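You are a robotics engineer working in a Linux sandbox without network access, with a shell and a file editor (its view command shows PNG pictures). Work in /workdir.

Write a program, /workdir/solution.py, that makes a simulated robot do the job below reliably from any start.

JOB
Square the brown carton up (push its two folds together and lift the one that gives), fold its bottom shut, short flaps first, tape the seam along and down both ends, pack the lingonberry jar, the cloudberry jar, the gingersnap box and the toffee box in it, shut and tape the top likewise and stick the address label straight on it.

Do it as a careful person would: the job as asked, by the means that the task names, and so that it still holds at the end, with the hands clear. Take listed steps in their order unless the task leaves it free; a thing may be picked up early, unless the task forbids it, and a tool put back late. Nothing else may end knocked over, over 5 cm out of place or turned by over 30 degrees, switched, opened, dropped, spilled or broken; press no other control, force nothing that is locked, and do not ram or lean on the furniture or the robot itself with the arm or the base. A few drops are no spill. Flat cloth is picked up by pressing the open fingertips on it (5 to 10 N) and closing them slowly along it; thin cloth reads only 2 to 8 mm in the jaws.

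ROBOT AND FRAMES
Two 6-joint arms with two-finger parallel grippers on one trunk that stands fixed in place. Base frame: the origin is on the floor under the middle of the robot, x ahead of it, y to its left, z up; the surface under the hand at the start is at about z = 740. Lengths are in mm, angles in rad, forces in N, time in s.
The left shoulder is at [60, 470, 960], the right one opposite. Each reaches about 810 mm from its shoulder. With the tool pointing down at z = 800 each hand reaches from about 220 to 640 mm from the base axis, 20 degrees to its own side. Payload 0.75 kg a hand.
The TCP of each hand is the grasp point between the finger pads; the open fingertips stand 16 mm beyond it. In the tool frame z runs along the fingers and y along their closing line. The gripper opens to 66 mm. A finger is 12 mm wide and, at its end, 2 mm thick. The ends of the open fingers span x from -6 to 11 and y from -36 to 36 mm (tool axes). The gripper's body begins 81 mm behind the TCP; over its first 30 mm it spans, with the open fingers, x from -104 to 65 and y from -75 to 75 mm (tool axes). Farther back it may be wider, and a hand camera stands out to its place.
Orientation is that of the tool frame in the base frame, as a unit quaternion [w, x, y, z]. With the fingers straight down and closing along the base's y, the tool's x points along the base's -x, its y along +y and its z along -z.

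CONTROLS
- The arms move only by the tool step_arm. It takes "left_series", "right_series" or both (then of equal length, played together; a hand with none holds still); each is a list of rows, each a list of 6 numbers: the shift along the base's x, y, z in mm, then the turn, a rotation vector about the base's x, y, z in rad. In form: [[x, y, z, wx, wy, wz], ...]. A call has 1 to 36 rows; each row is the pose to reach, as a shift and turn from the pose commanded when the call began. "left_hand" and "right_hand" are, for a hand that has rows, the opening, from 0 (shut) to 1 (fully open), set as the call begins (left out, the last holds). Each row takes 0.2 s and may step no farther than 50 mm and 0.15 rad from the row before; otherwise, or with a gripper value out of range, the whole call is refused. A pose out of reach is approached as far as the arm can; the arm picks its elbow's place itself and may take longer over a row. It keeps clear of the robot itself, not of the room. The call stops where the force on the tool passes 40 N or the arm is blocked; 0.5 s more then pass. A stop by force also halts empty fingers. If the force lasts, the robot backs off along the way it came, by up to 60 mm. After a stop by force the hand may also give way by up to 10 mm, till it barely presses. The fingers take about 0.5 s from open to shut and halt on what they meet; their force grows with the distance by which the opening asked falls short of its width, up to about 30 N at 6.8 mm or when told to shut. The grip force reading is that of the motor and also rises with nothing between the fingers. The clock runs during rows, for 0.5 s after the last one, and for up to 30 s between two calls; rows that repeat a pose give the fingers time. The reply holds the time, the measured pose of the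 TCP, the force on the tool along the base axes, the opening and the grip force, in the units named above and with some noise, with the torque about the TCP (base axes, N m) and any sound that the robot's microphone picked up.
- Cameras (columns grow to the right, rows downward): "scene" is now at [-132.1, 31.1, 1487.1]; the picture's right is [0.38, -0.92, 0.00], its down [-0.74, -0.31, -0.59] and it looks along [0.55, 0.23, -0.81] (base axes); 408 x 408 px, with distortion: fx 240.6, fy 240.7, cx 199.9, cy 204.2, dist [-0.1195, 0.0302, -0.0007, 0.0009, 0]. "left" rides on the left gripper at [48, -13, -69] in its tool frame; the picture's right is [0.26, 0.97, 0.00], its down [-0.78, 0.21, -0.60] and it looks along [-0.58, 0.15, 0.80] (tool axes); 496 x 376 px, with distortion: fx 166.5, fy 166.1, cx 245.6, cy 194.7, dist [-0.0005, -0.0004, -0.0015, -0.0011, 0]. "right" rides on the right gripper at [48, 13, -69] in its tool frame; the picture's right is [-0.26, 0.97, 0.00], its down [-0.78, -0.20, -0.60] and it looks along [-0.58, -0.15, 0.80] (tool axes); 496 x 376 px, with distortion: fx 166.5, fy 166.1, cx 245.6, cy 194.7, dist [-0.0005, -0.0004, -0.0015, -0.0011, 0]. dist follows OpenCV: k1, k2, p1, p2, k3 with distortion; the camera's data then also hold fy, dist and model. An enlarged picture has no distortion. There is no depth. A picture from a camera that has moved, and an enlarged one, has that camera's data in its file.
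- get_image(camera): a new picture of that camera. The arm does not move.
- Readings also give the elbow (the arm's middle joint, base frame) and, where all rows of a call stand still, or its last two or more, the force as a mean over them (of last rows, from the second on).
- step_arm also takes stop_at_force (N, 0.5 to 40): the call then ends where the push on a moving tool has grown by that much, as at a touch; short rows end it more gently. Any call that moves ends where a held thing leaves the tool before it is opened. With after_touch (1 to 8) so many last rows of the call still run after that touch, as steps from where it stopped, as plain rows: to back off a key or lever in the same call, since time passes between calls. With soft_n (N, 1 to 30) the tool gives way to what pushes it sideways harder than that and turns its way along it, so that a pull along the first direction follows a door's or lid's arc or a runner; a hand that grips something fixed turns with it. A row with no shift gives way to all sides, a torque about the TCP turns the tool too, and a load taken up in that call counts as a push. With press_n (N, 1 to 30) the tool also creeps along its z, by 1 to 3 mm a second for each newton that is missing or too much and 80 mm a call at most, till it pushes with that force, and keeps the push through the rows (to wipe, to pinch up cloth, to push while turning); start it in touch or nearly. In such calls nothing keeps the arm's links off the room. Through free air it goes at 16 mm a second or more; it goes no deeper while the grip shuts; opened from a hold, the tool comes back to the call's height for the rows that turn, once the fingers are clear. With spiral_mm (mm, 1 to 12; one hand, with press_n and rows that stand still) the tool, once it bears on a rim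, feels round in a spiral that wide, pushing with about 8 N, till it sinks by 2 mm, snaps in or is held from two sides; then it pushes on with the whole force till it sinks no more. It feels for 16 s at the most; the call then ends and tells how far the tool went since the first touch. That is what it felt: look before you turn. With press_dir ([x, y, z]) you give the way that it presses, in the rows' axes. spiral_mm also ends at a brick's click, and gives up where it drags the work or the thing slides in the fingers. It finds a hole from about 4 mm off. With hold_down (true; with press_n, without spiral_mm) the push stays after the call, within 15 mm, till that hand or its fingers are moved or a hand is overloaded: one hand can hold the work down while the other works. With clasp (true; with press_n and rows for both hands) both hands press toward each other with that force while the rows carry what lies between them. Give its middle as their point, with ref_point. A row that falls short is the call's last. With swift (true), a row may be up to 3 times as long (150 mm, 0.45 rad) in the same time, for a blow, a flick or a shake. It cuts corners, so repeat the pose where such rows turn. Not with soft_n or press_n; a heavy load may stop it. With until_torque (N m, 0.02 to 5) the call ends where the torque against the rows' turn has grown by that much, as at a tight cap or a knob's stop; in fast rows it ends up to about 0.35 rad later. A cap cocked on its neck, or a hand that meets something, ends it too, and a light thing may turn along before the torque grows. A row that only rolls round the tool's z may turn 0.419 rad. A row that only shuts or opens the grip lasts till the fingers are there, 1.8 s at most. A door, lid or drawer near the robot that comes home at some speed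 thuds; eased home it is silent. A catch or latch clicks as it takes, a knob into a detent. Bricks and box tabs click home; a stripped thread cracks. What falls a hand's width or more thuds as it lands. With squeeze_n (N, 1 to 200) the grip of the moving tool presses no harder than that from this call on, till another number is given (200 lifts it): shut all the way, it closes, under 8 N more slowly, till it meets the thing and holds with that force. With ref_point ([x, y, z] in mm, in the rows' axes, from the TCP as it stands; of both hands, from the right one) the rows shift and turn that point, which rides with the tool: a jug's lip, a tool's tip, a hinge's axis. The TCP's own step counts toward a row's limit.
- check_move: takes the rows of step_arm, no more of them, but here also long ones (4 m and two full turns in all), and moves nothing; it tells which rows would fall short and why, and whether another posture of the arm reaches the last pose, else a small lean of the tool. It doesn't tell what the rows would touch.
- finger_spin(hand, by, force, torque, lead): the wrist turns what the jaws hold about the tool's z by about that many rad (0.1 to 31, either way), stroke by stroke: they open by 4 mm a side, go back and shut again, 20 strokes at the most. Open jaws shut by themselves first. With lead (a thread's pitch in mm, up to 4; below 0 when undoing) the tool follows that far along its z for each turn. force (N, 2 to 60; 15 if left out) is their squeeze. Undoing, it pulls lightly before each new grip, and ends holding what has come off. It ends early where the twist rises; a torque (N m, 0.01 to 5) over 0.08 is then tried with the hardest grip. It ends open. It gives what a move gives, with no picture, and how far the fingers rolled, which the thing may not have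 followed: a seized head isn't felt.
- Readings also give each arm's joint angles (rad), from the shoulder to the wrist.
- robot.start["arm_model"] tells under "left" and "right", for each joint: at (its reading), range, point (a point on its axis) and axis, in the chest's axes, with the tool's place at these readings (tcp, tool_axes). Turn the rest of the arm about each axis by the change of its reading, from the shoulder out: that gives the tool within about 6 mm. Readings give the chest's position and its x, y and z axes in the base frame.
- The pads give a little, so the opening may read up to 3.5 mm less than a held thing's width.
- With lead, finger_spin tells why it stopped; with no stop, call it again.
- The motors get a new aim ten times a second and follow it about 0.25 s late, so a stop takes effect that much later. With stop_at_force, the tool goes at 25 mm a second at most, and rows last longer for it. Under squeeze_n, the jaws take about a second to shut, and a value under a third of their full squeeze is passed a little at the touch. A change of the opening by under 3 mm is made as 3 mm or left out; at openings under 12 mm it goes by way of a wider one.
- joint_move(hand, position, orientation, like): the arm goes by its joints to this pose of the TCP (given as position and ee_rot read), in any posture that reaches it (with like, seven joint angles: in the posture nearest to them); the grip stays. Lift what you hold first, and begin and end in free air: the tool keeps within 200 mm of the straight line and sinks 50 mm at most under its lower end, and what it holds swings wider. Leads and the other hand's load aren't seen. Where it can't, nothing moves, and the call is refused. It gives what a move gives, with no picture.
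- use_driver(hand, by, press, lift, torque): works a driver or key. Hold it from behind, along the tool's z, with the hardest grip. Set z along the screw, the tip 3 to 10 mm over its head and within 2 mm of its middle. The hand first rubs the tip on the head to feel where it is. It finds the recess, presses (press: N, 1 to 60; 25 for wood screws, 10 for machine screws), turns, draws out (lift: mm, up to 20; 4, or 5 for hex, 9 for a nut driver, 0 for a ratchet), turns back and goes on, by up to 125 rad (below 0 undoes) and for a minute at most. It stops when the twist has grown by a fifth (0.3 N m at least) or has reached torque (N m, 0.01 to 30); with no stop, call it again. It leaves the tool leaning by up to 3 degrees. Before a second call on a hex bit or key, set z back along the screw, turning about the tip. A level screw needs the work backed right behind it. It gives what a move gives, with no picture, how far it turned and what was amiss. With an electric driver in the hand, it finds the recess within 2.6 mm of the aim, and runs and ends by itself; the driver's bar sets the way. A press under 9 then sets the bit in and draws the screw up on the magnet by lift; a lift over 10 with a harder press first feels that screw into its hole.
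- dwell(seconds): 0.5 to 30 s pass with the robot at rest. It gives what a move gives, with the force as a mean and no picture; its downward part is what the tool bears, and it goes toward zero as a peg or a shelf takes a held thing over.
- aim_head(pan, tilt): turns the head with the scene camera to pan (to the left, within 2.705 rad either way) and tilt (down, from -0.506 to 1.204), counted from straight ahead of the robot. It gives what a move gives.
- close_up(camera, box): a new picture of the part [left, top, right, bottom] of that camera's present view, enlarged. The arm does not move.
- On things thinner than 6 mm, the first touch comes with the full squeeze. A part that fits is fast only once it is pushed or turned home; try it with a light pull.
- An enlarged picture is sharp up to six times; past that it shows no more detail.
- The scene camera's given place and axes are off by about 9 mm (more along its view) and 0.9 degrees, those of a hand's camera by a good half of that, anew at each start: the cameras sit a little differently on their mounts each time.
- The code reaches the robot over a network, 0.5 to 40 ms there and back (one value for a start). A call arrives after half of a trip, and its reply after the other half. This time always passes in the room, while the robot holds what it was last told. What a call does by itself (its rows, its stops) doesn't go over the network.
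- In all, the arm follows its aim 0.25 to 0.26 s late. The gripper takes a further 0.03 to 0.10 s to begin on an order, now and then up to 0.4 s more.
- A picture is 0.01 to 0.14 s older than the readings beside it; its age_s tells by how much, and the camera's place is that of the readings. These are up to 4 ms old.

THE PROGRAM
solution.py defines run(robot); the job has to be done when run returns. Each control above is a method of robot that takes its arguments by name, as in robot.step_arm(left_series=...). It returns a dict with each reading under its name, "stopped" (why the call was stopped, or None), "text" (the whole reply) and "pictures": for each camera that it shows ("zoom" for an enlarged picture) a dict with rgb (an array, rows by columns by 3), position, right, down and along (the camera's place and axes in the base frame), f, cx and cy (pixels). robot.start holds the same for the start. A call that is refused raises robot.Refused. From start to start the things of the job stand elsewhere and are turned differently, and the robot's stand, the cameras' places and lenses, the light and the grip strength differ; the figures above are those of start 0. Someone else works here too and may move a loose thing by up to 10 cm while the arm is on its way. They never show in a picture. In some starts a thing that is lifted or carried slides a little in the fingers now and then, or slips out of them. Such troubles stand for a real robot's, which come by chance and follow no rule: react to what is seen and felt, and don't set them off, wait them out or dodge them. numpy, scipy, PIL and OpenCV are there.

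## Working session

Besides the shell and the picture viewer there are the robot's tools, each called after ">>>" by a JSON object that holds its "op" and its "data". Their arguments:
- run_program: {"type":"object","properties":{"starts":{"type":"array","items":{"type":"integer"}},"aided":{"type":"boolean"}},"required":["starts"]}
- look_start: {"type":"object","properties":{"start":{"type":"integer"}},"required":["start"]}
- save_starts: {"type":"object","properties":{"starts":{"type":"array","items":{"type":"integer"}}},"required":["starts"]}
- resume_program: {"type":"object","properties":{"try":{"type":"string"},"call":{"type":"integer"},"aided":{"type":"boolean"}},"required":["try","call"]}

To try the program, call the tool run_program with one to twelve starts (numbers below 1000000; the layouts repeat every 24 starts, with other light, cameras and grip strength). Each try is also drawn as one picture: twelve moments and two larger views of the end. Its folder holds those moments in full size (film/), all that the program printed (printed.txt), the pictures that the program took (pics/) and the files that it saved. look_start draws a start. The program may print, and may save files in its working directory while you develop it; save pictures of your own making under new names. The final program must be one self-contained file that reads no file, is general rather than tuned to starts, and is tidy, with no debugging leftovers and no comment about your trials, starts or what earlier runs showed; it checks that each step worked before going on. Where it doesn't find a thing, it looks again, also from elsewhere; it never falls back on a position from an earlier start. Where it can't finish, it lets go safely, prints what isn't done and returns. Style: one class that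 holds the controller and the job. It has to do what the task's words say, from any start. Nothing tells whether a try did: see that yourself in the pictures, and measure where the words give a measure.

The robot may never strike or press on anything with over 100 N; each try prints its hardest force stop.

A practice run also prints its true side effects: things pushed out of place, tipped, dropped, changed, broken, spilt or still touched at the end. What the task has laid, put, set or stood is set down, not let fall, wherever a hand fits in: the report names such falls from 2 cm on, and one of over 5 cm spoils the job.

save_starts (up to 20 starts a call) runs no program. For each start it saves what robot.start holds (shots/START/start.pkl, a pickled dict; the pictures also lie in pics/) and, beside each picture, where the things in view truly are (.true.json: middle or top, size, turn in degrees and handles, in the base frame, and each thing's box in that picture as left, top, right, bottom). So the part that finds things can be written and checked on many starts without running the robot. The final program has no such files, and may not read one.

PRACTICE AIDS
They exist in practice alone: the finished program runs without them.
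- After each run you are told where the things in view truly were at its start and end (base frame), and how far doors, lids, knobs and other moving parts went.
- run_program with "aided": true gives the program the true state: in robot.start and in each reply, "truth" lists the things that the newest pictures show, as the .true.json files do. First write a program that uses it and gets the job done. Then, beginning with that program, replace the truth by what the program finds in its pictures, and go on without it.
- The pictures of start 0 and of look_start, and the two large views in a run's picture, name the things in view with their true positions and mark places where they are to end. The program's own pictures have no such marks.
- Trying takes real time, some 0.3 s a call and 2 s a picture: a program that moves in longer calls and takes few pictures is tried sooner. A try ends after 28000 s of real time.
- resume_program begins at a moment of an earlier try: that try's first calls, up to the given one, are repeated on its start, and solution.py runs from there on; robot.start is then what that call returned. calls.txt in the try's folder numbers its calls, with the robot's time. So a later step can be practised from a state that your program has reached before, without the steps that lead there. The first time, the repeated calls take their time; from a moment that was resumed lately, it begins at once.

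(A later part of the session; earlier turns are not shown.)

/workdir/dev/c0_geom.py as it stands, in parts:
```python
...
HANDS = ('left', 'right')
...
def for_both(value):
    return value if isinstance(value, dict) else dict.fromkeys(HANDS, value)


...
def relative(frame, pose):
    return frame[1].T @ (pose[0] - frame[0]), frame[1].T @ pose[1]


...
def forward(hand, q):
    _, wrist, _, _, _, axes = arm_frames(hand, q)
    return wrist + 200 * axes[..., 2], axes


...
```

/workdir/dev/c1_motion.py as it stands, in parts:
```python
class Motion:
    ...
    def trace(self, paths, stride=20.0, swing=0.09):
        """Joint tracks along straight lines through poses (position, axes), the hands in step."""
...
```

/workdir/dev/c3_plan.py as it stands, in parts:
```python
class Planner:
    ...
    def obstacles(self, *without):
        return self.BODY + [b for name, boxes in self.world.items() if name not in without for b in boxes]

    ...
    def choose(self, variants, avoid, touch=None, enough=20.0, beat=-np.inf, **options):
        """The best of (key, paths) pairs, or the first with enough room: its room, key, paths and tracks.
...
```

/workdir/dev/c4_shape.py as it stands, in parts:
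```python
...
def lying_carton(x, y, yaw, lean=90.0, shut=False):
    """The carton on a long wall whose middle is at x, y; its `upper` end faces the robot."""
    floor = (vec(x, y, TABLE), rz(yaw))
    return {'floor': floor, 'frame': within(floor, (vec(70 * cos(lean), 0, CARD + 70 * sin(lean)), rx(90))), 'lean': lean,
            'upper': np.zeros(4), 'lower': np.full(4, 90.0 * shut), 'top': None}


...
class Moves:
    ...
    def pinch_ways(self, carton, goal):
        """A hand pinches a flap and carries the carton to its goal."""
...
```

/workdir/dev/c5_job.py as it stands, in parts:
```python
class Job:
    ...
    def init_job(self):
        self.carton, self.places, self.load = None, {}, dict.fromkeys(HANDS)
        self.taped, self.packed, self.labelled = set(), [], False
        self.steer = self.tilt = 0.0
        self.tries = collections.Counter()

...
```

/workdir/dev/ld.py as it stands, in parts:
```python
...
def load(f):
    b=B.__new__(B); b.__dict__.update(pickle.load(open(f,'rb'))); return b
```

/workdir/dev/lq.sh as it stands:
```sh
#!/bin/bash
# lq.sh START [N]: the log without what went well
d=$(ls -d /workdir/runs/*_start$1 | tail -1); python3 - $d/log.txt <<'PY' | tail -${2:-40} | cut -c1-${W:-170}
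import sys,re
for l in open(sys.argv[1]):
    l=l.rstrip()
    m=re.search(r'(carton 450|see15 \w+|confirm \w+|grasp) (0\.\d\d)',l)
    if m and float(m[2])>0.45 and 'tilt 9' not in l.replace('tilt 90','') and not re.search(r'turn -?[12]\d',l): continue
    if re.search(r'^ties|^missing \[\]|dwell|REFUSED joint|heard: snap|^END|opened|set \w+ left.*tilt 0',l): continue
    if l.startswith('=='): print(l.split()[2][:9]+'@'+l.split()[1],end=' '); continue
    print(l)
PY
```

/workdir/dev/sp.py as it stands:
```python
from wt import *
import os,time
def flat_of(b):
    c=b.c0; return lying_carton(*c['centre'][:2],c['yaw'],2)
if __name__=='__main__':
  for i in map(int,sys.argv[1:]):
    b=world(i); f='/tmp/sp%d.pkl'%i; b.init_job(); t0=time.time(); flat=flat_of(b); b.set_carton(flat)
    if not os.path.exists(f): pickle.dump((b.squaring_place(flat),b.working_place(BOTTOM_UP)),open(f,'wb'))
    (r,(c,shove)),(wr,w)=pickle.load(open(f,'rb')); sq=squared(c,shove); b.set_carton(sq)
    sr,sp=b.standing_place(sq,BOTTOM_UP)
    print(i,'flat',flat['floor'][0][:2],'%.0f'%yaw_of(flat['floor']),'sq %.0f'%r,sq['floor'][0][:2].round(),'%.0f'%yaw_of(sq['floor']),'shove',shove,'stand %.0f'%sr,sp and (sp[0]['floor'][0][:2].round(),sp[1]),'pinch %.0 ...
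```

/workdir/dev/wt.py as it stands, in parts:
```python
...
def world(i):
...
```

>>> {"op": "run_program", "data": {"starts": [123,127,129,140], "aided": true}}

```text
start 123: the program ran to its end; ended at 1713 s after 897 calls; force stops 0; side effects: parcel front top is still touched; parcel gun is still touched; parcel gun does not stay where it was left; picture: runs/108_start123/film.png
truly, at the start (base frame, mm): brown carton middle [407.0, -109.0, 742.0], turned -109.0 degrees; lingonberry jar middle [386.0, 222.0, 781.0], turned -89.0 degrees; brown carton inside top [365.0, -94.0, 813.0], turned -109.0 degrees; cloudberry jar middle [388.0, 112.0, 781.0], turned -89.0 degrees; gingersnap box middle [299.0, 220.0, 768.0], turned -89.0 degrees; toffee box middle [301.0, 110.0, 765.0], turned -89.0 degrees; address label middle [518.0, 107.0, 815.0], turned -86.0 degrees; preserve board middle [345.0, 166.0, 744.0], turned -89.0 degrees; label feeder middle [544.0, 108.0, 777.0], turned -86.0 degrees; brown carton left bottom flap middle [339.0, -54.0, 748.0], turned to 0.0 degrees (shut 90.0, open 0.0); brown carton front bottom flap middle [325.0, -81.0, 742.0], turned to 0.0 degrees (shut 90.0, open 0.0); brown carton left wall middle [417.0, -80.0, 748.0], turned to 2.0 degrees (shut 90.0, open 0.0); brown carton back bottom flap middle [280.0, -213.0, 751.0], turned to 0.0 degrees (shut 90.0, open 0.0); brown carton back wall middle [361.0, -241.0, 751.0], turned to 178.0 degrees (shut 90.0, open 0.0); brown carton left top flap middle [495.0, -107.0, 748.0], turned to 0.0 degrees (shut 90.0, open 0.0); brown carton front top flap middle [488.0, -137.0, 742.0], turned to 0.0 degrees (shut 90.0, open 0.0)
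truly, at the end (base frame, mm): brown carton middle [455.0, -129.0, 792.0], turned -48.0 degrees; lingonberry jar middle [382.0, -200.0, 776.0], turned -46.0 degrees; address label middle [518.0, 107.0, 815.0], turned -86.0 degrees; brown carton front top flap middle [429.0, -153.0, 843.0], turned to 90.4 degrees (shut 90.0, open 0.0); blue tape gun middle [283.0, 3.0, 875.0], turned -64.0 degrees; brown carton back top flap middle [380.0, -206.0, 843.0], turned to 90.2 degrees (shut 90.0, open 0.0); brown carton left top flap middle [361.0, -129.0, 839.0], turned to 90.0 degrees (shut 90.0, open 0.0); brown carton right top flap middle [448.0, -230.0, 839.0], turned to 90.0 degrees (shut 90.0, open 0.0); brown carton left wall middle [336.0, -104.0, 792.0], turned to 87.3 degrees (shut 90.0, open 0.0); brown carton back wall middle [353.0, -230.0, 792.0], turned to 92.7 degrees (shut 90.0, open 0.0); brown carton right wall middle [473.0, -255.0, 792.0], turned to 87.3 degrees (shut 90.0, open 0.0); preserve board middle [345.0, 166.0, 744.0], turned -89.0 degrees; label feeder middle [544.0, 108.0, 777.0], turned -86.0 degrees; parcel leaflet middle [765.0, -149.0, 873.0], turned -83.0 degrees
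truly, parts that move: brown carton left bottom flap turns from 90 (shut) to 0 (open) degrees: 0 at the start, 0 to 152.2 on the way, 89.7 at the end; brown carton front bottom flap turns from 90 (shut) to 0 (open) degrees: 0 at the start, -2 to 90.4 on the way, 90 at the end; brown carton left wall turns from 90 (shut) to 0 (open) degrees: 2 at the start, 2 to 135.1 on the way, 87.3 at the end; brown carton back bottom flap turns from 90 (shut) to 0 (open) degrees: 0 at the start, -1.9 to 90.5 on the way, 90 at the end; brown carton back wall turns from 90 (shut) to 0 (open) degrees: 178 at the start, 45 to 178 on the way, 92.7 at the end; brown carton left top flap turns from 90 (shut) to 0 (open) degrees: 0 at the start, 0 to 128.1 on the way, 90 at the end; brown carton front top flap turns from 90 (shut) to 0 (open) degrees: 0 at the start, -100.9 to 90.8 on the way, 90.4 at the end; brown carton back top flap turns from 90 (shut) to 0 (open) degrees: 0 at the start, -113 to 90.4 on the way, 90.2 at the end
EXC KeyError('mishaps') [('run', 2614), ('run', 2632), ('run', 1969), ('do_job', 1955), ('let_everything_go', 2590)]

start 127: the program ran to its end; ended at 1042 s after 598 calls; force stops 3, the hardest at 49 N; side effects: none; picture: runs/108_start127/film.png
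truly, at the start (base frame, mm): brown carton middle [352.0, -208.0, 742.0], turned -103.0 degrees; lingonberry jar middle [360.0, 133.0, 781.0], turned -94.0 degrees; brown carton inside top [309.0, -198.0, 813.0], turned -103.0 degrees; cloudberry jar middle [352.0, 23.0, 781.0], turned -94.0 degrees; gingersnap box middle [273.0, 139.0, 768.0], turned -94.0 degrees; toffee box middle [265.0, 29.0, 765.0], turned -94.0 degrees; address label middle [467.0, 62.0, 815.0], turned -88.0 degrees; preserve board middle [314.0, 81.0, 744.0], turned -94.0 degrees; label feeder middle [493.0, 63.0, 777.0], turned -88.0 degrees; brown carton left bottom flap middle [278.0, -161.0, 748.0], turned to 0.0 degrees (shut 90.0, open 0.0); brown carton left wall middle [359.0, -179.0, 748.0], turned to 2.0 degrees (shut 90.0, open 0.0); brown carton front bottom flap middle [268.0, -189.0, 742.0], turned to 0.0 degrees (shut 90.0, open 0.0); brown carton left top flap middle [439.0, -196.0, 748.0], turned to 0.0 degrees (shut 90.0, open 0.0); brown carton front top flap middle [437.0, -227.0, 742.0], turned to 0.0 degrees (shut 90.0, open 0.0); brown carton back bottom flap middle [238.0, -326.0, 751.0], turned to 0.0 degrees (shut 90.0, open 0.0); brown carton back wall middle [322.0, -344.0, 751.0], turned to 178.0 degrees (shut 90.0, open 0.0)
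truly, at the end (base frame, mm): brown carton middle [443.0, -97.0, 890.0], turned 40.0 degrees; lingonberry jar middle [360.0, 133.0, 781.0], turned -94.0 degrees; brown carton inside top [383.0, -56.0, 934.0], turned 40.0 degrees; gingersnap box middle [273.0, 140.0, 768.0], turned -94.0 degrees; toffee box middle [265.0, 37.0, 765.0], turned -95.0 degrees; address label middle [506.0, 36.0, 815.0], turned -97.0 degrees; blue tape gun middle [377.0, -583.0, 769.0], turned 9.0 degrees
truly, parts that move: brown carton left bottom flap turns from 90 (shut) to 0 (open) degrees: 0 at the start, 0 to 155.5 on the way, 90.2 at the end; brown carton left wall turns from 90 (shut) to 0 (open) degrees: 2 at the start, 2 to 135.1 on the way, 87.8 at the end; brown carton front bottom flap turns from 90 (shut) to 0 (open) degrees: 0 at the start, -4.8 to 90.4 on the way, 90.2 at the end; brown carton left top flap turns from 90 (shut) to 0 (open) degrees: 0 at the start, -2.6 to 4.6 on the way, 1.4 at the end; brown carton front top flap turns from 90 (shut) to 0 (open) degrees: 0 at the start, -0.3 to 3.9 on the way, 1.3 at the end; brown carton back bottom flap turns from 90 (shut) to 0 (open) degrees: 0 at the start, -1.4 to 90.4 on the way, 89.9 at the end; brown carton back wall turns from 90 (shut) to 0 (open) degrees: 178 at the start, 45 to 178 on the way, 92.2 at the end; brown carton back top flap turns from 90 (shut) to 0 (open) degrees: 0 at the start, -9.7 to 2.9 on the way, -0.9 at the end
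EXC KeyError('mishaps') [('run', 2614), ('run', 2632), ('run', 1969), ('do_job', 1955), ('let_everything_go', 2590)]

start 129: the program ran to its end; ended at 681 s after 383 calls; force stops 0; side effects: none; picture: runs/108_start129/film.png
truly, at the start (base frame, mm): brown carton middle [360.0, -170.0, 742.0], turned -90.0 degrees; lingonberry jar middle [289.0, 81.0, 781.0], turned 88.0 degrees; brown carton inside top [315.0, -170.0, 813.0], turned -90.0 degrees; cloudberry jar middle [293.0, 191.0, 781.0], turned 88.0 degrees; gingersnap box middle [376.0, 78.0, 768.0], turned 88.0 degrees; toffee box middle [380.0, 188.0, 765.0], turned 88.0 degrees; address label middle [484.0, 130.0, 815.0], turned -90.0 degrees; brown carton left wall middle [360.0, -140.0, 748.0], turned to 2.0 degrees (shut 90.0, open 0.0); brown carton left top flap middle [442.0, -140.0, 748.0], turned to 0.0 degrees (shut 90.0, open 0.0); brown carton front top flap middle [446.0, -170.0, 742.0], turned to 0.0 degrees (shut 90.0, open 0.0); preserve board middle [333.0, 135.0, 744.0], turned 88.0 degrees; brown carton left bottom flap middle [278.0, -140.0, 748.0], turned to 0.0 degrees (shut 90.0, open 0.0); brown carton front bottom flap middle [274.0, -170.0, 742.0], turned to 0.0 degrees (shut 90.0, open 0.0); brown carton back wall middle [360.0, -310.0, 751.0], turned to 178.0 degrees (shut 90.0, open 0.0); brown carton back top flap middle [446.0, -310.0, 751.0], turned to 0.0 degrees (shut 90.0, open 0.0); label feeder middle [510.0, 130.0, 777.0], turned -90.0 degrees
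truly, at the end (base frame, mm): brown carton middle [423.0, -95.0, 792.0], turned -52.0 degrees; lingonberry jar middle [296.0, 320.0, 773.0], turned 112.0 degrees; brown carton inside top [366.0, -139.0, 748.0], turned -52.0 degrees; cloudberry jar middle [293.0, 192.0, 781.0], turned 88.0 degrees; gingersnap box middle [393.0, 115.0, 768.0], turned 86.0 degrees; toffee box middle [382.0, 197.0, 765.0], turned 88.0 degrees; address label middle [484.0, 130.0, 815.0], turned -90.0 degrees; blue tape gun middle [377.0, -508.0, 769.0], turned 5.0 degrees; brown carton right top flap middle [431.0, -221.0, 875.0], turned to -1.2 degrees (shut 90.0, open 0.0); brown carton back top flap middle [286.0, -206.0, 858.0], turned to -66.1 degrees (shut 90.0, open 0.0); brown carton right wall middle [430.0, -221.0, 792.0], turned to 88.3 degrees (shut 90.0, open 0.0); brown carton back wall middle [312.0, -186.0, 792.0], turned to 91.7 degrees (shut 90.0, open 0.0)
truly, parts that move: brown carton left wall turns from 90 (shut) to 0 (open) degrees: 2 at the start, 2 to 135.1 on the way, 88.3 at the end; brown carton left top flap turns from 90 (shut) to 0 (open) degrees: 0 at the start, 0 to 0.4 on the way, 0.3 at the end; brown carton front top flap turns from 90 (shut) to 0 (open) degrees: 0 at the start, -101.9 to 1.9 on the way, -58 at the end; brown carton left bottom flap turns from 90 (shut) to 0 (open) degrees: 0 at the start, 0 to 150.5 on the way, 89.9 at the end; brown carton front bottom flap turns from 90 (shut) to 0 (open) degrees: 0 at the start, -1.6 to 90.4 on the way, 90.2 at the end; brown carton back wall turns from 90 (shut) to 0 (open) degrees: 178 at the start, 45 to 178 on the way, 91.7 at the end; brown carton back top flap turns from 90 (shut) to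 0 (open) degrees: 0 at the start, -115 to 2.7 on the way, -66.1 at the end; brown carton back bottom flap turns from 90 (shut) to 0 (open) degrees: 0 at the start, -1.5 to 90.5 on the way, 90.1 at the end
EXC KeyError('mishaps') [('run', 2614), ('run', 2632), ('run', 1969), ('do_job', 1955), ('let_everything_go', 2590)]

start 140: the program ran to its end; ended at 1342 s after 700 calls; force stops 0; side effects: parcel gun is still touched; parcel gun does not stay where it was left; picture: runs/108_start140/film.png
truly, at the start (base frame, mm): brown carton middle [438.0, -160.0, 742.0], turned -75.0 degrees; lingonberry jar middle [434.0, 190.0, 781.0], turned -93.0 degrees; brown carton inside top [395.0, -171.0, 813.0], turned -75.0 degrees; cloudberry jar middle [429.0, 80.0, 781.0], turned -93.0 degrees; gingersnap box middle [347.0, 194.0, 768.0], turned -93.0 degrees; toffee box middle [342.0, 84.0, 765.0], turned -93.0 degrees; address label middle [537.0, 179.0, 815.0], turned -87.0 degrees; preserve board middle [389.0, 137.0, 744.0], turned -93.0 degrees; label feeder middle [563.0, 180.0, 777.0], turned -87.0 degrees; brown carton left bottom flap middle [351.0, -152.0, 748.0], turned to 0.0 degrees (shut 90.0, open 0.0); brown carton front bottom flap middle [355.0, -182.0, 742.0], turned to 0.0 degrees (shut 90.0, open 0.0); brown carton left wall middle [430.0, -131.0, 748.0], turned to 2.0 degrees (shut 90.0, open 0.0); brown carton left top flap middle [510.0, -110.0, 748.0], turned to 0.0 degrees (shut 90.0, open 0.0); brown carton front top flap middle [522.0, -138.0, 742.0], turned to 0.0 degrees (shut 90.0, open 0.0); brown carton back bottom flap middle [391.0, -317.0, 751.0], turned to 0.0 degrees (shut 90.0, open 0.0); brown carton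 back wall middle [474.0, -295.0, 751.0], turned to 178.0 degrees (shut 90.0, open 0.0)
truly, at the end (base frame, mm): brown carton middle [429.0, -101.0, 792.0], turned -52.0 degrees; lingonberry jar middle [351.0, -165.0, 776.0], turned -65.0 degrees; address label middle [537.0, 179.0, 815.0], turned -87.0 degrees; blue tape gun middle [255.0, 70.0, 910.0], turned -61.0 degrees; brown carton left wall middle [312.0, -68.0, 792.0], turned to 87.2 degrees (shut 90.0, open 0.0); preserve board middle [389.0, 137.0, 744.0], turned -93.0 degrees; brown carton left top flap middle [335.0, -95.0, 839.0], turned to 90.0 degrees (shut 90.0, open 0.0); brown carton front top flap middle [401.0, -123.0, 843.0], turned to 90.3 degrees (shut 90.0, open 0.0); brown carton back top flap middle [348.0, -173.0, 843.0], turned to 90.3 degrees (shut 90.0, open 0.0); brown carton back wall middle [320.0, -195.0, 792.0], turned to 92.8 degrees (shut 90.0, open 0.0); label feeder middle [563.0, 180.0, 777.0], turned -87.0 degrees; brown carton right top flap middle [414.0, -201.0, 839.0], turned to 90.0 degrees (shut 90.0, open 0.0); brown carton right wall middle [437.0, -228.0, 792.0], turned to 87.2 degrees (shut 90.0, open 0.0)
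truly, parts that move: brown carton left bottom flap turns from 90 (shut) to 0 (open) degrees: 0 at the start, 0 to 156.4 on the way, 89.7 at the end; brown carton front bottom flap turns from 90 (shut) to 0 (open) degrees: 0 at the start, -1.1 to 90.4 on the way, 90 at the end; brown carton left wall turns from 90 (shut) to 0 (open) degrees: 2 at the start, 2 to 135.1 on the way, 87.2 at the end; brown carton left top flap turns from 90 (shut) to 0 (open) degrees: 0 at the start, 0 to 135.8 on the way, 90 at the end; brown carton front top flap turns from 90 (shut) to 0 (open) degrees: 0 at the start, -105.7 to 90.8 on the way, 90.3 at the end; brown carton back bottom flap turns from 90 (shut) to 0 (open) degrees: 0 at the start, -1.7 to 90.5 on the way, 90.1 at the end; brown carton back wall turns from 90 (shut) to 0 (open) degrees: 178 at the start, 45 to 178 on the way, 92.8 at the end; brown carton back top flap turns from 90 (shut) to 0 (open) degrees: 0 at the start, -113.4 to 90.4 on the way, 90.3 at the end
EXC KeyError('mishaps') [('run', 2614), ('run', 2632), ('run', 1969), ('do_job', 1955), ('let_everything_go', 2590)]
```

```bash
cd /workdir/dev; for s in 123 127 129 140; do echo "--- $s"; ./lq.sh $s 42; done
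```

```text
--- 123
drag@42 square_up@56    pick square the carton up 5 {'left': (-25, 66, 38), 'right': (-25, 62, 38)}
square_up@87    pick square the carton up 1 {'left': (-25, 66, 38), 'right': (-25, 62, 38)}
stand_up@123 stand_up@150 square_up@179    pick square the carton up -8 {'left': (-25, 66, 38), 'right': (-25, 55, 0)}
stand_up@195 stand_up@205 217 386s carton 450 0.33 [345. -58.] -84 lean 82 [-6. -8.  3.  5.] | err [-66.  41.] -34 tilt 90 lean 82 [ 0. -0.  1.  1.]
219 386s carton 800 0.60 [ 358. -134.] -51 lean 82 [-1.  2.  1.  1.] | err [1. 2.] -1 tilt 90 lean 82 [ 0. -0.  1.  1.]
fold_shor@219 fold_long@229 tape@244 248    confirm gun 0.35 [ 429. -459.] [-1.  1.  0.] 0 tilt 0
251    confirm gun 0.25 [ 428. -460.] [-2. -1.  0.] 0 tilt 0
roll_over@322 stand_up@351 stand_up@379 splay@391 pack@399 pack@416 430    set toffee right [ 58. -20.  25.] -91 tilt 0
pack@433 pack@450 465    set ginger right [-60.   8.  27.] 92 tilt 0
pack@467 pack@486 503    set cloudb right [ 3. 36. 38.] 186 tilt 5
pack@505 pack@520 536    set lingon right [ -2. -34.  36.] 2 tilt 0
fold_shor@538 fold_long@548 tape@562 566    confirm gun 0.35 [ 428. -457.] [-1.  1.  0.] 0 tilt 0
569    confirm gun 0.28 [ 429. -458.] [-0.  1.  0.] 0 tilt 0
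Mishap: the tape does not run.
640   grasp 0.26 turn -22 err [ 1. -3. -7.] w 22.2
640   grasp 0.27 turn -23 err [-0. -3. -4.] w 22.2
646   grasp 0.34 turn -28 err [ 8. -1. -9.] w 21.8
646   grasp 0.34 turn -30 err [20. -1.  3.] w 21.8
tape@656 660    confirm gun 0.35 [ 424. -459.] [-1.  1.  0.] 0 tilt 0
663    confirm gun 0.29 [ 425. -459.] [-0.  1.  0.] 1 tilt 0
680   grasp 0.42 turn -2 err [-2. -0.  0.] w 21.8
Mishap: the tape does not run.
728   grasp 0.26 turn -22 err [-20.  -4.   2.] w 22.2
728   grasp 0.26 turn -22 err [-21.  -4.   3.] w 22.2
734   grasp 0.27 turn -22 err [ 15.  -0. -19.] w 21.8
734   grasp 0.33 turn -26 err [ 9. -0. -9.] w 21.8
tape@744 748    confirm gun 0.36 [ 433. -456.] [-1.  2.  0.] 0 tilt 0
751    confirm gun 0.28 [ 433. -456.] [-1.  1.  0.] 0 tilt 0
768   grasp 0.40 turn -13 err [-1. -0. -1.] w 21.8
798   grasp 0.47 turn -10 err [ 2. -3. -8.] w 21.8
Mishap: the tape does not run.
816   grasp 0.23 turn -28 err [  7.  -5. -11.] w 22.2
816   grasp 0.23 turn -29 err [ 4. -5. -9.] w 22.2
822   grasp 0.33 turn -32 err [ 12.  -1. -12.] w 21.8
822   grasp 0.33 turn -35 err [20. -1.  7.] w 21.8
tape@832 836    confirm gun 0.36 [ 422. -459.] [-1.  1.  0.] 0 tilt 0
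839    confirm gun 0.28 [ 422. -460.] [-1.  1.  0.] 1 tilt 0
Mishap: the tape does not run.
EXC KeyError('mishaps') [('run', 2614), ('run', 2632), ('run', 1969), ('do_job', 1955), ('let_everything_go', 2590)]
--- 127
495    see220 cloudb 0.33 [870.  95.] [490. 102.  -8.]  tilt 0
498    see220 cloudb 0.33 [ 620. -319.] [ 240. -311.   -8.]  tilt 0
501    see220 cloudb 0.23 [499. 764.] [136. 633.  -8.]  tilt 0
504    see220 cloudb 0.46 [ 508. -724.] [ 129. -716.   -8.]  tilt 0
fold_shor@505    pick fold the short flaps -87 {'left': (12,), 'right': (0,)}
Mishap: there is no room to fold the short flaps.
514 944s carton 450 0.42 [365. -34.] -154 lean 105 [ 13. -22.  28.  -1.] | err [-22.  29.] 167 tilt 88 lean 88 [90. 90. 90. 90.]
516 944s carton 800 0.42 [365. -34.] -154 lean 105 [ 14. -22.  28.  -1.] | err [-21.  29.] 167 tilt 88 lean 88 [90. 90. 90. 90.]
518 944s carton 1300 0.42 [365. -34.] -154 lean 105 [ 12. -22.  28.  -1.] | err [-21.  29.] 167 tilt 88 lean 88 [90. 90. 90. 90.]
520    see15 label 0.20 [467.  59.] [-41.  27.   0.] 9 tilt 0
522    see150 label 0.29 [304. 117.] [-204.   85.    0.] -7 tilt 0
524    see600 label 0.43 [1055.  -91.] [ 547. -122.    0.] -79 tilt 0
526    see220 label 0.23 [642.   6.] [134. -26.   0.] 17 tilt 0
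529    see220 label 0.37 [ 668. -222.] [ 159. -254.    0.] -23 tilt 0
532    see220 label 0.34 [770. 463.] [261. 431.   0.] 11 tilt 0
535    see220 label 0.38 [ 658. -197.] [ 150. -229.    0.] 47 tilt 0
538    see220 label 0.43 [782. 631.] [274. 599.   0.] 10 tilt 0
541    see220 label 0.32 [ 655. -907.] [ 147. -939.    0.] -49 tilt 0
545    see15 cloudb 0.34 [ 524. -724.] [ 144. -716.   -8.]  tilt 0
547    see150 cloudb 0.44 [ 648. -745.] [ 269. -738.   -8.]  tilt 0
549    see600 cloudb 0.44 [ 648. -745.] [ 269. -738.   -8.]  tilt 0
551    see220 cloudb 0.44 [ 593. -791.] [ 213. -784.   -8.]  tilt 0
553    see220 cloudb 0.47 [ 508. -724.] [ 128. -716.   -8.]  tilt 0
fold_shor@554    pick fold the short flaps -88 {'left': (12,), 'right': (0,)}
Mishap: there is no room to fold the short flaps.
563 1001s carton 450 0.42 [365. -34.] -154 lean 105 [ 14. -22.  28.  -0.] | err [-21.  29.] 167 tilt 88 lean 88 [90. 90. 90. 90.]
565 1001s carton 800 0.42 [365. -34.] -154 lean 105 [ 14. -22.  28.  -0.] | err [-21.  29.] 167 tilt 88 lean 88 [90. 90. 90. 90.]
567 1001s carton 1300 0.42 [365. -34.] -154 lean 105 [ 14. -22.  28.  -1.] | err [-22.  29.] 167 tilt 88 lean 88 [90. 90. 90. 90.]
569    see15 label 0.20 [468.  58.] [-40.  26.   0.] 9 tilt 0
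571    see150 label 0.29 [304. 117.] [-204.   85.    0.] -7 tilt 0
573    see600 label 0.42 [1055.  -89.] [ 547. -121.    0.] -79 tilt 0
575    see220 label 0.24 [640.   6.] [132. -26.   0.] 18 tilt 0
578    see220 label 0.35 [ 666. -224.] [ 158. -256.    0.] -24 tilt 0
581    see220 label 0.33 [768. 463.] [260. 431.   0.] 12 tilt 0
584    see220 label 0.37 [ 657. -199.] [ 149. -231.    0.] 47 tilt 0
587    see220 label 0.43 [783. 632.] [275. 600.   0.] 10 tilt 0
590    see220 label 0.31 [ 653. -908.] [ 145. -940.    0.] -49 tilt 0
594    see15 cloudb 0.34 [ 524. -724.] [ 144. -716.   -8.]  tilt 0
596    see150 cloudb 0.45 [ 648. -745.] [ 269. -738.   -8.]  tilt 0
fold_shor@597    pick fold the short flaps -88 {'left': (12,), 'right': (0,)}
Mishap: there is no room to fold the short flaps.
EXC KeyError('mishaps') [('run', 2614), ('run', 2632), ('run', 1969), ('do_job', 1955), ('let_everything_go', 2590)]
--- 129
   tub 0.55 [ 620.3 -731.5];missing []
drag@42 drag@56 drag@71 square_up@85    pick square the carton up 6 {'left': (0, 66, 38), 'right': (0, 55, 0)}
stand_up@122 fold_shor@136 fold_long@146 tape@161 167    confirm gun 0.36 [ 368. -512.] [0. 0. 0.] 1 tilt 0
roll_over@240 stand_up@269    pick carry the carton 8 6
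stand_up@279 splay@289 pack@297 pack@315 Mishap: the hand has come down on the gingersnap box.
  >> 324 right hand out of reach, approached as far as the arm can: row 1 (row 1: the arm can't take that pose from this posture; short by 0.0 mm and 0.07 rad)
pack@336 Mishap: the hand has come down on the gingersnap box.
  >> 346 right hand out of reach, approached as far as the arm can: row 1 (row 1: the arm can't take that pose from this posture; short by 0.0 mm and 0.07 rad)
pack@358 Mishap: the hand has come down on the gingersnap box.
  >> 369 right hand out of reach, approached as far as the arm can: row 1 (row 1: the arm is stretched; short by 0.0 mm and 0.07 rad)
pack@381 Mishap: there is no room to take the gingersnap box.
EXC KeyError('mishaps') [('run', 2614), ('run', 2632), ('run', 1969), ('do_job', 1955), ('let_everything_go', 2590)]
--- 140
drag@42 drag@55    pick drag the carton 1 {'left': (-40, 45, 50), 'right': (160, 70, 0)}
square_up@69    pick square the carton up 1 {'left': (0, 66, 20), 'right': (0, 62, 38)}
stand_up@107    pick carry the carton 5 2
stand_up@117 fold_shor@127 fold_long@137 tape@152 156    confirm gun 0.41 [ 450. -497.] [-3.  0.  0.] 0 tilt 0
158    confirm gun 0.32 [ 453. -497.] [1. 1. 0.] 0 tilt 0
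  >> 167 right hand out of reach, approached as far as the arm can: row 6 (row 6: the arm can't take that pose from this posture; short by 5.0 mm and 0.052 rad)
220   grasp 0.32 turn -6 err [ 20. -21.  26.] w 22.3
220   grasp 0.32 turn -6 err [ 20. -21.  26.] w 22.3
roll_over@234 stand_up@263 stand_up@290 splay@300 pack@308 322    set toffee right [ 54. -27.  25.] 93 tilt 0
pack@325 331    confirm ginger 0.29 [362. 176.] [ 1. 45.  0.] 5 tilt 0
332    confirm ginger 0.28 [362. 178.] [ 1. 47.  0.] 3 tilt 0
Mishap: the gingersnap box has been moved.
344    see15 ginger 0.32 [363. 170.] [ 2. 39.  0.] 0 tilt 0
346    see150 ginger 0.79 [361. 131.] [-0.  0.  0.] 1 tilt 0
pack@348 pack@365 379    set ginger right [-56.   7.  27.] 91 tilt 0
pack@381 pack@397 414    set cloudb right [-1. 36. 37.] -1 tilt 0
pack@416 pack@433 449    set lingon right [ -4. -31.  36.] -13 tilt 0
fold_shor@451 fold_long@461 tape@475 481    confirm gun 0.33 [ 449. -492.] [-0. -0.  0.] 0 tilt 0
Mishap: the tape does not run.
546   grasp 0.19 turn -20 err [-10. -13. -13.] w 22.3
546   grasp 0.26 turn -30 err [ -9. -13.  19.] w 22.3
552   grasp 0.27 turn -19 err [ -2.  -4. -29.] w 22.0
552   grasp 0.38 turn -27 err [ 0. -4.  1.] w 22.0
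tape@562 566    confirm gun 0.43 [ 461. -493.] [-1. -0.  0.] 0 tilt 0
568    confirm gun 0.34 [ 463. -492.] [0. 0. 0.] 1 tilt 0
Mishap: the tape does not run.
633   grasp 0.56 turn -19 err [ 1. -8.  1.] w 22.0
   pick put the tape gun back 6 (0, 0)
639   grasp 0.59 turn -20 err [ 1. -1.  2.] w 22.0
tape@649 653    confirm gun 0.42 [ 448. -497.] [-3. -0.  0.] 0 tilt 0
655    confirm gun 0.33 [ 451. -496.] [1. 0. 0.] 1 tilt 0
Mishap: the left hand cannot reach [ 407. -140.  894.].
EXC KeyError('mishaps') [('run', 2614), ('run', 2632), ('run', 1969), ('do_job', 1955), ('let_everything_go', 2590)]
```

```bash
cd /workdir/dev; ./lq.sh 127 400 | grep -v "see[0-9]* " | head -32; sed -n '/== 297/,/== 358/p' ../runs/108_start129/log.txt | cut -c1-130; sed -n 75,172p c8_look.py
```

```text
drag@42    pick drag the carton 5 {'left': (-40, 45, 50), 'right': (160, 70, 0)}
drag@55 square_up@69    pick square the carton up 6 {'left': (-25, 66, 38), 'right': (-25, 62, 38)}
STOP 97 stopped in row 4 (left hand): the force on the tool passed its limit at 40 N (the readings
stand_up@101    pick clasp the carton 7 {'left': (-25, 48), 'right': (70, 33)}
129 245s carton 450 0.34 [ 371. -223.] -69 lean 89 [ 6. -1. -2.  7.] | err [ 53. -10.] 0 tilt 0 lean 60 [0. 0. 0. 0.]
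131 245s carton 800 0.48 [ 362. -182.] -69 lean 67 [8. 3. 1. 0.] | err [11. -4.] 1 tilt 0 lean 60 [0. 0. 0. 0.]
square_up@131    pick square the carton up -3 {'left': (0, 66, 38), 'right': (0, 55, 0)}
stand_up@149 178 331s carton 450 0.33 [ 379. -196.] -64 lean 86 [ 5. -1.  8.  6.] | err [41. -1.] 0 tilt 0 lean 65 [0. 0. 0. 0.]
180 331s carton 800 0.62 [ 364. -157.] -64 lean 64 [-3.  1.  2.  3.] | err [-1.  1.] 0 tilt 0 lean 65 [0. 0. 0. 0.]
square_up@180    pick square the carton up -7 {'left': (0, 66, 38), 'right': (0, 55, 0)}
  >> 188 the left wrist leant on something, up to 7 N
  >> 192 the left wrist leant on something, up to 10 N
stand_up@195 223 413s carton 450 0.34 [ 387. -198.] -64 lean 86 [ 5. -0. -7.  5.] | err [41. -9.] 1 tilt 0 lean 64 [0. 0. 0. 0.]
225 413s carton 800 0.59 [ 377. -160.] -64 lean 67 [ 6.  5. -2. -1.] | err [ 1. -2.] 1 tilt 0 lean 64 [0. 0. 0. 0.]
square_up@225    pick square the carton up -6 {'left': (0, 66, 38), 'right': (0, 55, 0)}
stand_up@243    pick clasp the carton 6 {'left': (0, 56), 'right': (90, 33)}
stand_up@271    pick clasp the carton 2 {'left': (0, 56), 'right': (90, 33)}
stand_up@299 309 569s carton 450 0.38 [ 355. -162.] -102 lean 87 [-11.  -1.   6.   7.] | err [ 2. 21.] -13 tilt 90 lean 74 [ 1. -1. -1.  1.]
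311 569s carton 800 0.41 [ 345. -161.] -96 lean 81 [-8. -1. 13.  5.] | err [ 0. 10.] -6 tilt 90 lean 74 [ 1. -1. -1.  1.]
313 569s carton 1300 0.45 [ 342. -161.] -93 lean 78 [-6. -1.  7.  3.] | err [1. 8.] -3 tilt 90 lean 74 [ 1. -1. -1.  1.]
stand_up@313 324 597s carton 450 0.36 [ 350. -165.] -55 lean 89 [-0.  5. -1.  0.] | err [ -0. -21.] -12 tilt 90 lean 77 [ 1. -1.  1.  1.]
326 597s carton 800 0.63 [ 365. -151.] -43 lean 77 [ 0.  1. -0.  0.] | err [ 2. -0.] 0 tilt 90 lean 77 [ 1. -1.  1.  1.]
fold_shor@326 fold_long@336 tape@351 355    confirm gun 0.41 [ 374. -587.] [ 0. -1.  0.] 0 tilt 0
357    confirm gun 0.26 [ 368. -587.] [-6. -0.  0.] 1 tilt 0
416   grasp 0.36 turn -8 err [  1. -24.  28.] w 22.9
416   grasp 0.36 turn -8 err [  1. -24.  28.] w 22.9
430 833s carton 450 0.11 [ 313. -141.] -32 lean 87 [90. 90. 90. 90.] | err [-138. -614.] -44 tilt 90 lean 88 [90. 90. 90. 91.]
432 833s carton 800 0.39 [ 371. -101.] -91 lean 92 [-35.  92.  70.   0.] | err [ -73. -588.] -103 tilt 90 lean 88 [90. 90. 90. 91.]
434 833s carton 1300 0.32 [ 372. -102.] -82 lean 82 [48. 91. 42. 93.] | err [ -72. -589.] -94 tilt 90 lean 88 [90. 90. 90. 91.]
fold_shor@435 437   confirm 0.19  err [-119.  -69.] -126 tilt 92 lean 88 [90. 90. 90. 90.]
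STOP 440 stopped in row 5 (right hand): the force on the tool passed its limit at 49 N (the reading
STOP 441 stopped in row 10 (right hand): the force on the tool passed its limit at 42 N (the readin
== 297 pack 580s cpu 54
298    see15 ginger 0.75 [372.  76.] [ 0. -0.  0.] 0 tilt 0
299    see15 lingon 0.92 [286.  79.] [ 0. -1.  0.]  tilt 0
301    confirm lingon 0.66 [285.  80.] [ 0. -0.  0.]  tilt 0
303    confirm lingon 0.59 [285.  81.] [0. 1. 0.]  tilt 0
314    set lingon left [-407.  227.   33.] 164 tilt 0
== 315 pack 609s cpu 56
316    see15 ginger 0.76 [372.  76.] [ 0. -0.  0.] 0 tilt 0
318    confirm ginger 0.50 [374.  77.] [2. 1. 0.] 0 tilt 0
320    confirm ginger 0.53 [374.  77.] [2. 1. 0.] 0 tilt 0
Mishap: the hand has come down on the gingersnap box.
  >> 324 right hand out of reach, approached as far as the arm can: row 1 (row 1: the arm can't take that pose from this posture; 
330 629s carton 450 0.54 [ 363. -142.] -52 lean 91 [-67.   1. -57.  -0.] | err [1. 3.] 0 tilt 90 lean 92 [-66.  -1. -58.   0.]
331    see15 gun 0.79 [ 365. -508.] [0. 2. 0.] 0 tilt 0
332    see15 label 0.74 [481. 126.] [ 0. -0.  0.] 0 tilt 0
333    see15 ginger 0.75 [378.  85.] [-0. -1.  0.] 0 tilt 0
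334    see15 toffee 0.79 [377. 186.] [-1. -1.  0.] 0 tilt 0
335    see15 cloudb 0.80 [291. 190.] [ 0. -2.  0.]  tilt 0
336    see15 lingon 0.83 [295. 317.] [-0. -2.  0.]  tilt 0
== 336 pack 629s cpu 58
337    see15 ginger 0.74 [378.  85.] [-0. -1.  0.] 0 tilt 0
339    confirm ginger 0.51 [380.  86.] [2. 0. 0.] 0 tilt 0
342    confirm ginger 0.53 [380.  87.] [2. 1. 0.] 1 tilt 0
Mishap: the hand has come down on the gingersnap box.
  >> 346 right hand out of reach, approached as far as the arm can: row 1 (row 1: the arm can't take that pose from this posture; 
352 653s carton 450 0.55 [ 363. -142.] -52 lean 91 [-67.   1. -57.  -0.] | err [1. 3.] 0 tilt 90 lean 92 [-66.  -1. -58.   0.]
353    see15 gun 0.80 [ 365. -508.] [0. 2. 0.] 0 tilt 0
354    see15 label 0.74 [481. 126.] [-0. -0.  0.] 0 tilt 0
355    see15 ginger 0.74 [383.  96.] [-0. -0.  0.] 0 tilt 0
356    see15 toffee 0.80 [377. 186.] [-1. -1.  0.] 0 tilt 0
357    see15 cloudb 0.81 [291. 190.] [ 0. -1.  0.]  tilt 0
358    see15 lingon 0.83 [295. 318.] [-1. -2.  0.]  tilt 0
== 358 pack 653s cpu 61
        view = self.look(self.carton['frame'][0], 520)
        found = self.carton_fit(view, self.carton, 6, 2)
        self.note_confirm(view, found)
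        if found and found[0] < 0.3 and self.carton_fit(view, self.carton, 110, 25)[0] > found[0] + 0.1:
            raise Failed('the carton has been moved')

    def has_opened(self):
        view = self.look(self.carton['frame'][0], 450)
        scores = [(self.carton_fit(view, changed(self.carton, lean=lean), (50, 15), 10) or (0,))[0] for lean in (30, 35, 40)]
        self.note_opened(view, scores)
        return max(scores) > 0.41

    def seek(self, view, name, frame, reach):
        """The score and frame of a thing near a frame; a jar isn't sought where the other one stands."""
        if 'jar' in name:
            twin = self.things[ITEMS[5 - ITEMS.index(name)]][0]
            lid = project(view, circle(*twin[:2], twin[2] + 33, 25)[:, :3]).clip(-2000, 2000).astype(np.int32)
            view = {**view, 'layers': {}, **{k: cv2.fillConvexPoly(view[k].copy(), lid, (0, 0, 0)) for k in ('colours', 'edges')}}
        return self.align([(view, marks_of(name))], frame, reach, 0 if 'jar' in name else min(90, 6 + reach / 3))

    def see(self, name):
        """Look for a thing where it was, then farther round, and then with the hands."""
        def views():
            for width, reach in ((260, 15), (600, 150), (1400, 600)):
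                yield self.look(old[0], width + 2 * size), reach
            for view in self.views_from_above(old[0]):
                yield view, 220
            self.park(*HANDS)

        old = self.things[name]
        size = np.abs(marks_of(name)[0][:, :2]).max()
        for view, reach in views():
            middle = old[0] if reach != 220 else on_level(view, (view['cx'], view['cy']), old[0][2])[0]
            score, frame = self.seek(view, name, (middle, old[1]), reach)
            if name in ITEMS:
                level = TABLE + 8 * (gaps(vec(*frame[0][:2], TABLE + 4)[None, None], self.world.get('board', []))[0] < 0)
                frame = on_level(view, project(view, frame[0]), level + SIZES[name][2] / 2)[0], frame[1]
            if reach > 15:
                score, frame = self.seek(view if reach == 220 else self.look(frame[0], 260 + 2 * size), name, frame, 12)
            self.note_thing(name, 'see%d' % reach, view, score, frame)
            if score > 0.45:
                return self.set_thing(name, frame)
        raise Failed(f'the {name} is not to be seen')

    def confirm(self, name, hand=None, shift=0.0):
        """With a hand near a thing, check that it still is where it was seen; gives the small shift that is left."""
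        old = self.things[name]
        view = self.look_by(hand) if hand else self.look(old[0], 400)
        score, frame = self.seek(view, name, old, 10)
        self.note_thing(name, 'confirm', view, score, frame)
        if score > 0.4:
            return frame[0] - old[0]
        if hand:
            self.confirm(name)
        elif self.seek(view, name, old, 120)[0] > max(0.4, score + 0.1):
            raise Failed(f'the {name} has been moved')
        return shift

    def see_grasp(self, from_head=False):
        """See how the tape gun lies in the hand."""
        if self.width('right') < HANDLE - 8:
            raise Failed('the tape gun has slipped out')
        gun, back = within(self.pose('right'), self.grasp), relative(self.PINCH, (np.zeros(3), np.eye(3)))
        view, edges = self.look_by('right'), moved(back, self.GUN_EDGES)
        points = moved(gun, self.GUN_EDGES)[:, :3]
        shown = (project(view, points).min(axis=1) > 5) & ((points - view['position']) @ view['along'] > 10)
        sights = [(view, (edges[shown], {}))] + ([(self.look(gun[0], 400), (edges, {}))] if from_head else [])
        for swing in (20, 50):
            score, frame = self.align(sights, within(gun, self.PINCH), (16, 10), swing)
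            self.note_grasp(score, relative(self.pose('right'), within(frame, back)), view)
            if score > 0.38:
                return self.set_grasp(relative(self.pose('right'), within(frame, back)))
        return None

    def is_taped(self):
        """Whether the flaps are shut, and the tape lies along the seam and down the left end."""
        top, view = self.carton['top'], self.look(self.carton['frame'][0], 380)
        self.note_tape(view)
        return min(self.carton['upper']) > 75

    def find_label(self):
        view = self.look(self.carton['frame'][0], 380)
        marks = rectangle(-57, -38, 57, 38, 0, 8), {'white': rectangle(-53, -34, 53, 34, 0, 20)}
        score, frame = self.align([(view, marks)], within(self.carton['floor'], (vec(0, LABEL_PLACE, UPRIGHT), np.eye(3))), 45, 30)
        self.note_label(view, score, frame)
        return score > 0.45

    def take_stock(self):
        """After a mishap: see where everything is now, and plan anew round what has moved."""
        before = {**self.things, 'carton': self.carton['floor']}
        flat = self.carton['top'] is None and not self.taped
        self.see_carton(*(leaning(self.carton) if flat else [self.with_flaps(a, 0, 2) for a in (0, 48)] + [self.with_flaps(90, *range(4))]))
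        for name in ('gun', 'label', *self.unpacked()):
            with contextlib.suppress(Failed):
                self.see(name)
        for name, frame in {**self.things, 'carton': self.carton['floor']}.items():
            if np.linalg.norm(frame[0] - before[name][0]) > 15:
                self.places = {k: v for k, v in self.places.items() if k == 'gun' or (k != 'flat' and name == 'carton')}
```

View /workdir/runs/108_start127/film.png

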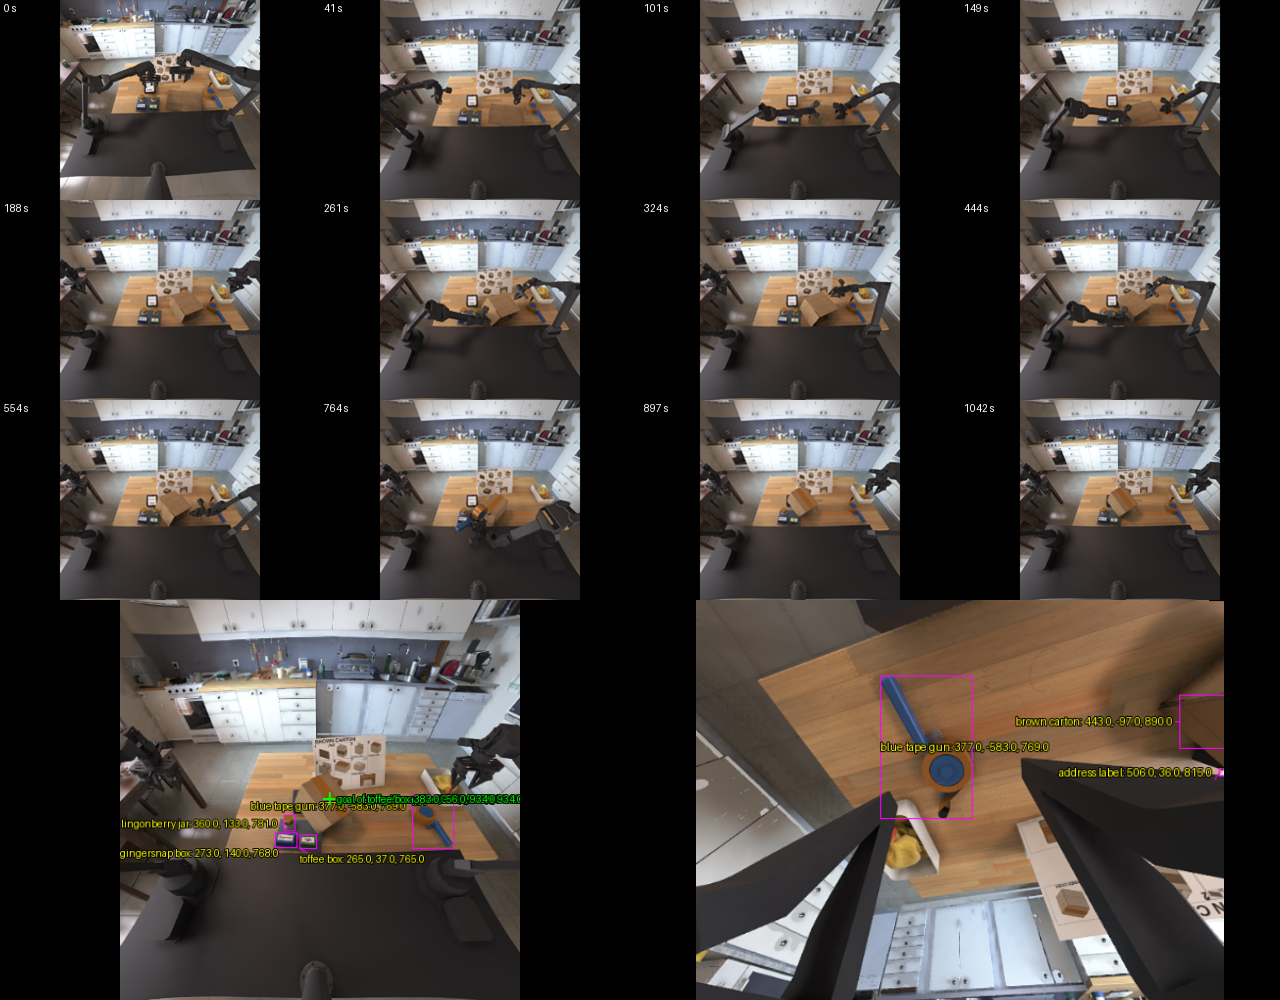

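```bash
cd /workdir/dev; cat > pm.py <<'EOF'
from sp import *
b=world(3); b.init_job(); b.world={}
for yaw in (-110,-90,-75,-60,-45):
    out=[]
    for y in (-300,-250,-200,-150,-100,-50):
        for x in range(330,500,15):
            c=lying_carton(x,y,yaw); best=(-99,None)
            for g in (standing_carton(u,y,w,BOTTOM_UP) for w in (yaw,-90) for u in (330,300,360)):
                r=b.choose(b.pinch_ways(c,g),b.obstacles(),[],7,5,openings=for_both(30))
                if r[1] is not None: best=r[:2]; break
            if best[0]>5: break
        out.append('%d:%s'%(x,best[1]))
    print(yaw,out,flush=True)
EOF
python3 pm.py
```

```text
-110 ['450:0', '450:0', '450:0', '450:0', '450:0', '450:0']
-90 ['450:2', '450:2', '435:6', '435:6', '435:6', '435:6']
-75 ['465:1', '495:1', '450:2', '450:2', '405:6', '405:6']
-60 ['435:1', '435:1', '435:1', '420:1', '405:1', '390:1']
-45 ['330:6', '330:6', '375:1', '375:1', '345:1', '345:1']
```

```bash
cd /workdir/dev; cat tt.py; cat > hs.py <<'EOF'
import pickle,sys,glob
import numpy as np
from c0_geom import *
np.set_printoptions(precision=0,suppress=True,linewidth=170)
d=sorted(glob.glob('/workdir/runs/*_start%s'%sys.argv[1]))[-1]; T=pickle.load(open(d+'/trace.pkl','rb'))
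for t in T:
    if int(sys.argv[2])<=t['n']<=int(sys.argv[3]) and t['name']=='step_arm':
        out=[]
        for h in HANDS:
            if t[h]['moved']:
                p,R=relative(t['floor'],forward(h,t[h]['q'])); a=relative(t['floor'],forward(h,t[h]['aim']))[0]
                out.append('%s %s lag %s F %s w%.0f'%(h[0],p,a-p,t[h]['F']@t['floor'][1],t[h]['w']))
        print(t['n'],*out,t['heard'][7:60],t['stop'] and 'STOP' or '')
EOF
python3 hs.py 127 400 416; python3 hs.py 140 208 220; ls ../runs/108_start127/s4[0-3]*
```

```text
"""tt.py START from to: the roller along the tape"""
import sys,glob,pickle
from wt import *
d=sorted(glob.glob('/workdir/runs/*_start%s*'%sys.argv[1]))[-1]
fs=sorted(glob.glob(d+'/d*_grasp2.pkl')); G=[pickle.load(open(f,'rb')) for f in fs]; N=[int(f.split('/')[-1][1:4]) for f in fs]
for e in pickle.load(open(d+'/trace.pkl','rb')):
    if int(sys.argv[2])<=e['n']<=int(sys.argv[3]) and e['name']=='step_arm' and e['right']['moved'] and e['floor']:
        g=[x['true'] for x,n in zip(G,N) if n<=e['n'] and x['true']]; g=g[-1] if g else GUN_GRASP
        a=e['right']; loc=lambda q:relative(e['floor'],within(within(forward('right',q),g),(ROLLER,np.eye(3))))
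        r,m=loc(a['q']),loc(a['aim']); t=relative(e['floor'],forward('right',a['q']))[0]
        print(e['n'],r[0].round().astype(int),'lag',(r[0]-m[0]).round().astype(int),'tcpy %.0f'%t[1],'rot',np.degrees(turn_of(r[1]@m[1].T)).round().astype(int),a['w'],e.get('heard','')[7:],e['stop'] and 'STOP' or '')
400 r [-302.    4.  233.] lag [ 3.  1. -2.] F [ 3. -3.  1.] w22  
401 l [  4.  36. 229.] lag [ 2.  1. -6.] F [-19.   5.  -1.] w66  
402 l [  7.  35. 195.] lag [-1.  3. -7.] F [ 4. -0.  8.] w66  
403 l [  7.  34. 193.] lag [-1.  3. -5.] F [11. -3. 24.] w66  
405 r [-299.    6.  227.] lag [ 3. -0.  3.] F [-12.   8. -13.] w22  
406 r [-289.    5.  227.] lag [2. 0. 3.] F [-11.   8. -12.] w22  
407 r [-288.    5.  226.] lag [0. 0. 4.] F [ -8.   5. -11.] w22  
408 r [-287.    6.  227.] lag [-1. -0.  3.] F [ -4.   1. -11.] w22 rip 
409 r [-286.    6.  217.] lag [-2. -0. -4.] F [-7.  1.  2.] w22  
410 r [-282.    7.  198.] lag [-6. -2. -2.] F [-6. -0.  2.] w23 rip 
411 r [-303.    5.  199.] lag [-1. -2. -3.] F [ 9. -8.  2.] w23  
412 l [  8.  35. 194.] lag [-1.  3. -5.] F [12. -3. 10.] w66  
413 l [  5.  36. 225.] lag [1. 1. 3.] F [-1.  1. -8.] w66  
414 l [-500.  452.  346.] lag [0. 1. 4.] F [6. 7. 4.] w66 snap 
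415 r [-292.    6.  381.] lag [ 2. -1.  2.] F [ -2.   1. -12.] w23  
208 r [-295.    5.  229.] lag [-1.  0.  1.] F [-12.   7. -10.] w22  
209 r [-288.    6.  228.] lag [0. 0. 2.] F [-13.   6. -12.] w22  
210 r [-287.    7.  228.] lag [-1. -0.  2.] F [-13.   6. -11.] w22  
211 r [-286.    6.  229.] lag [-2. -1.  1.] F [-12.   6. -12.] w22  
212 r [-286.    6.  229.] lag [-2. -1.  1.] F [-12.   6. -10.] w22 rip 
213 r [-285.    6.  214.] lag [-4. -1. -1.] F [-7.  0.  1.] w22  
214 r [-283.    5.  196.] lag [-5. -2.  0.] F [-6. -1.  1.] w22 rip 
215 r [-303.    4.  199.] lag [-1. -0. -3.] F [11. -7. -0.] w22  
216 l [  6.  35. 194.] lag [-0.  2. -6.] F [-5.  0.  9.] w66  
217 l [  5.  37. 228.] lag [ 1. -0.  0.] F [ 1.  0. -7.] w66  
218 l [-549.  375.  347.] lag [ 0. -0.  3.] F [3. 6. 4.] w66  
219 r [-290.    4.  383.] lag [0. 1. 0.] F [ -1.  -0. -12.] w22 snap 
../runs/108_start127/s404_grasp2.png
../runs/108_start127/s416_grasp2.png
../runs/108_start127/s422_grasp2.png
../runs/108_start127/s429_thing.png
../runs/108_start127/s430_carton.png
../runs/108_start127/s432_carton.png
../runs/108_start127/s434_carton.png
../runs/108_start127/s435_tape.png
../runs/108_start127/s437_confirm.png
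```

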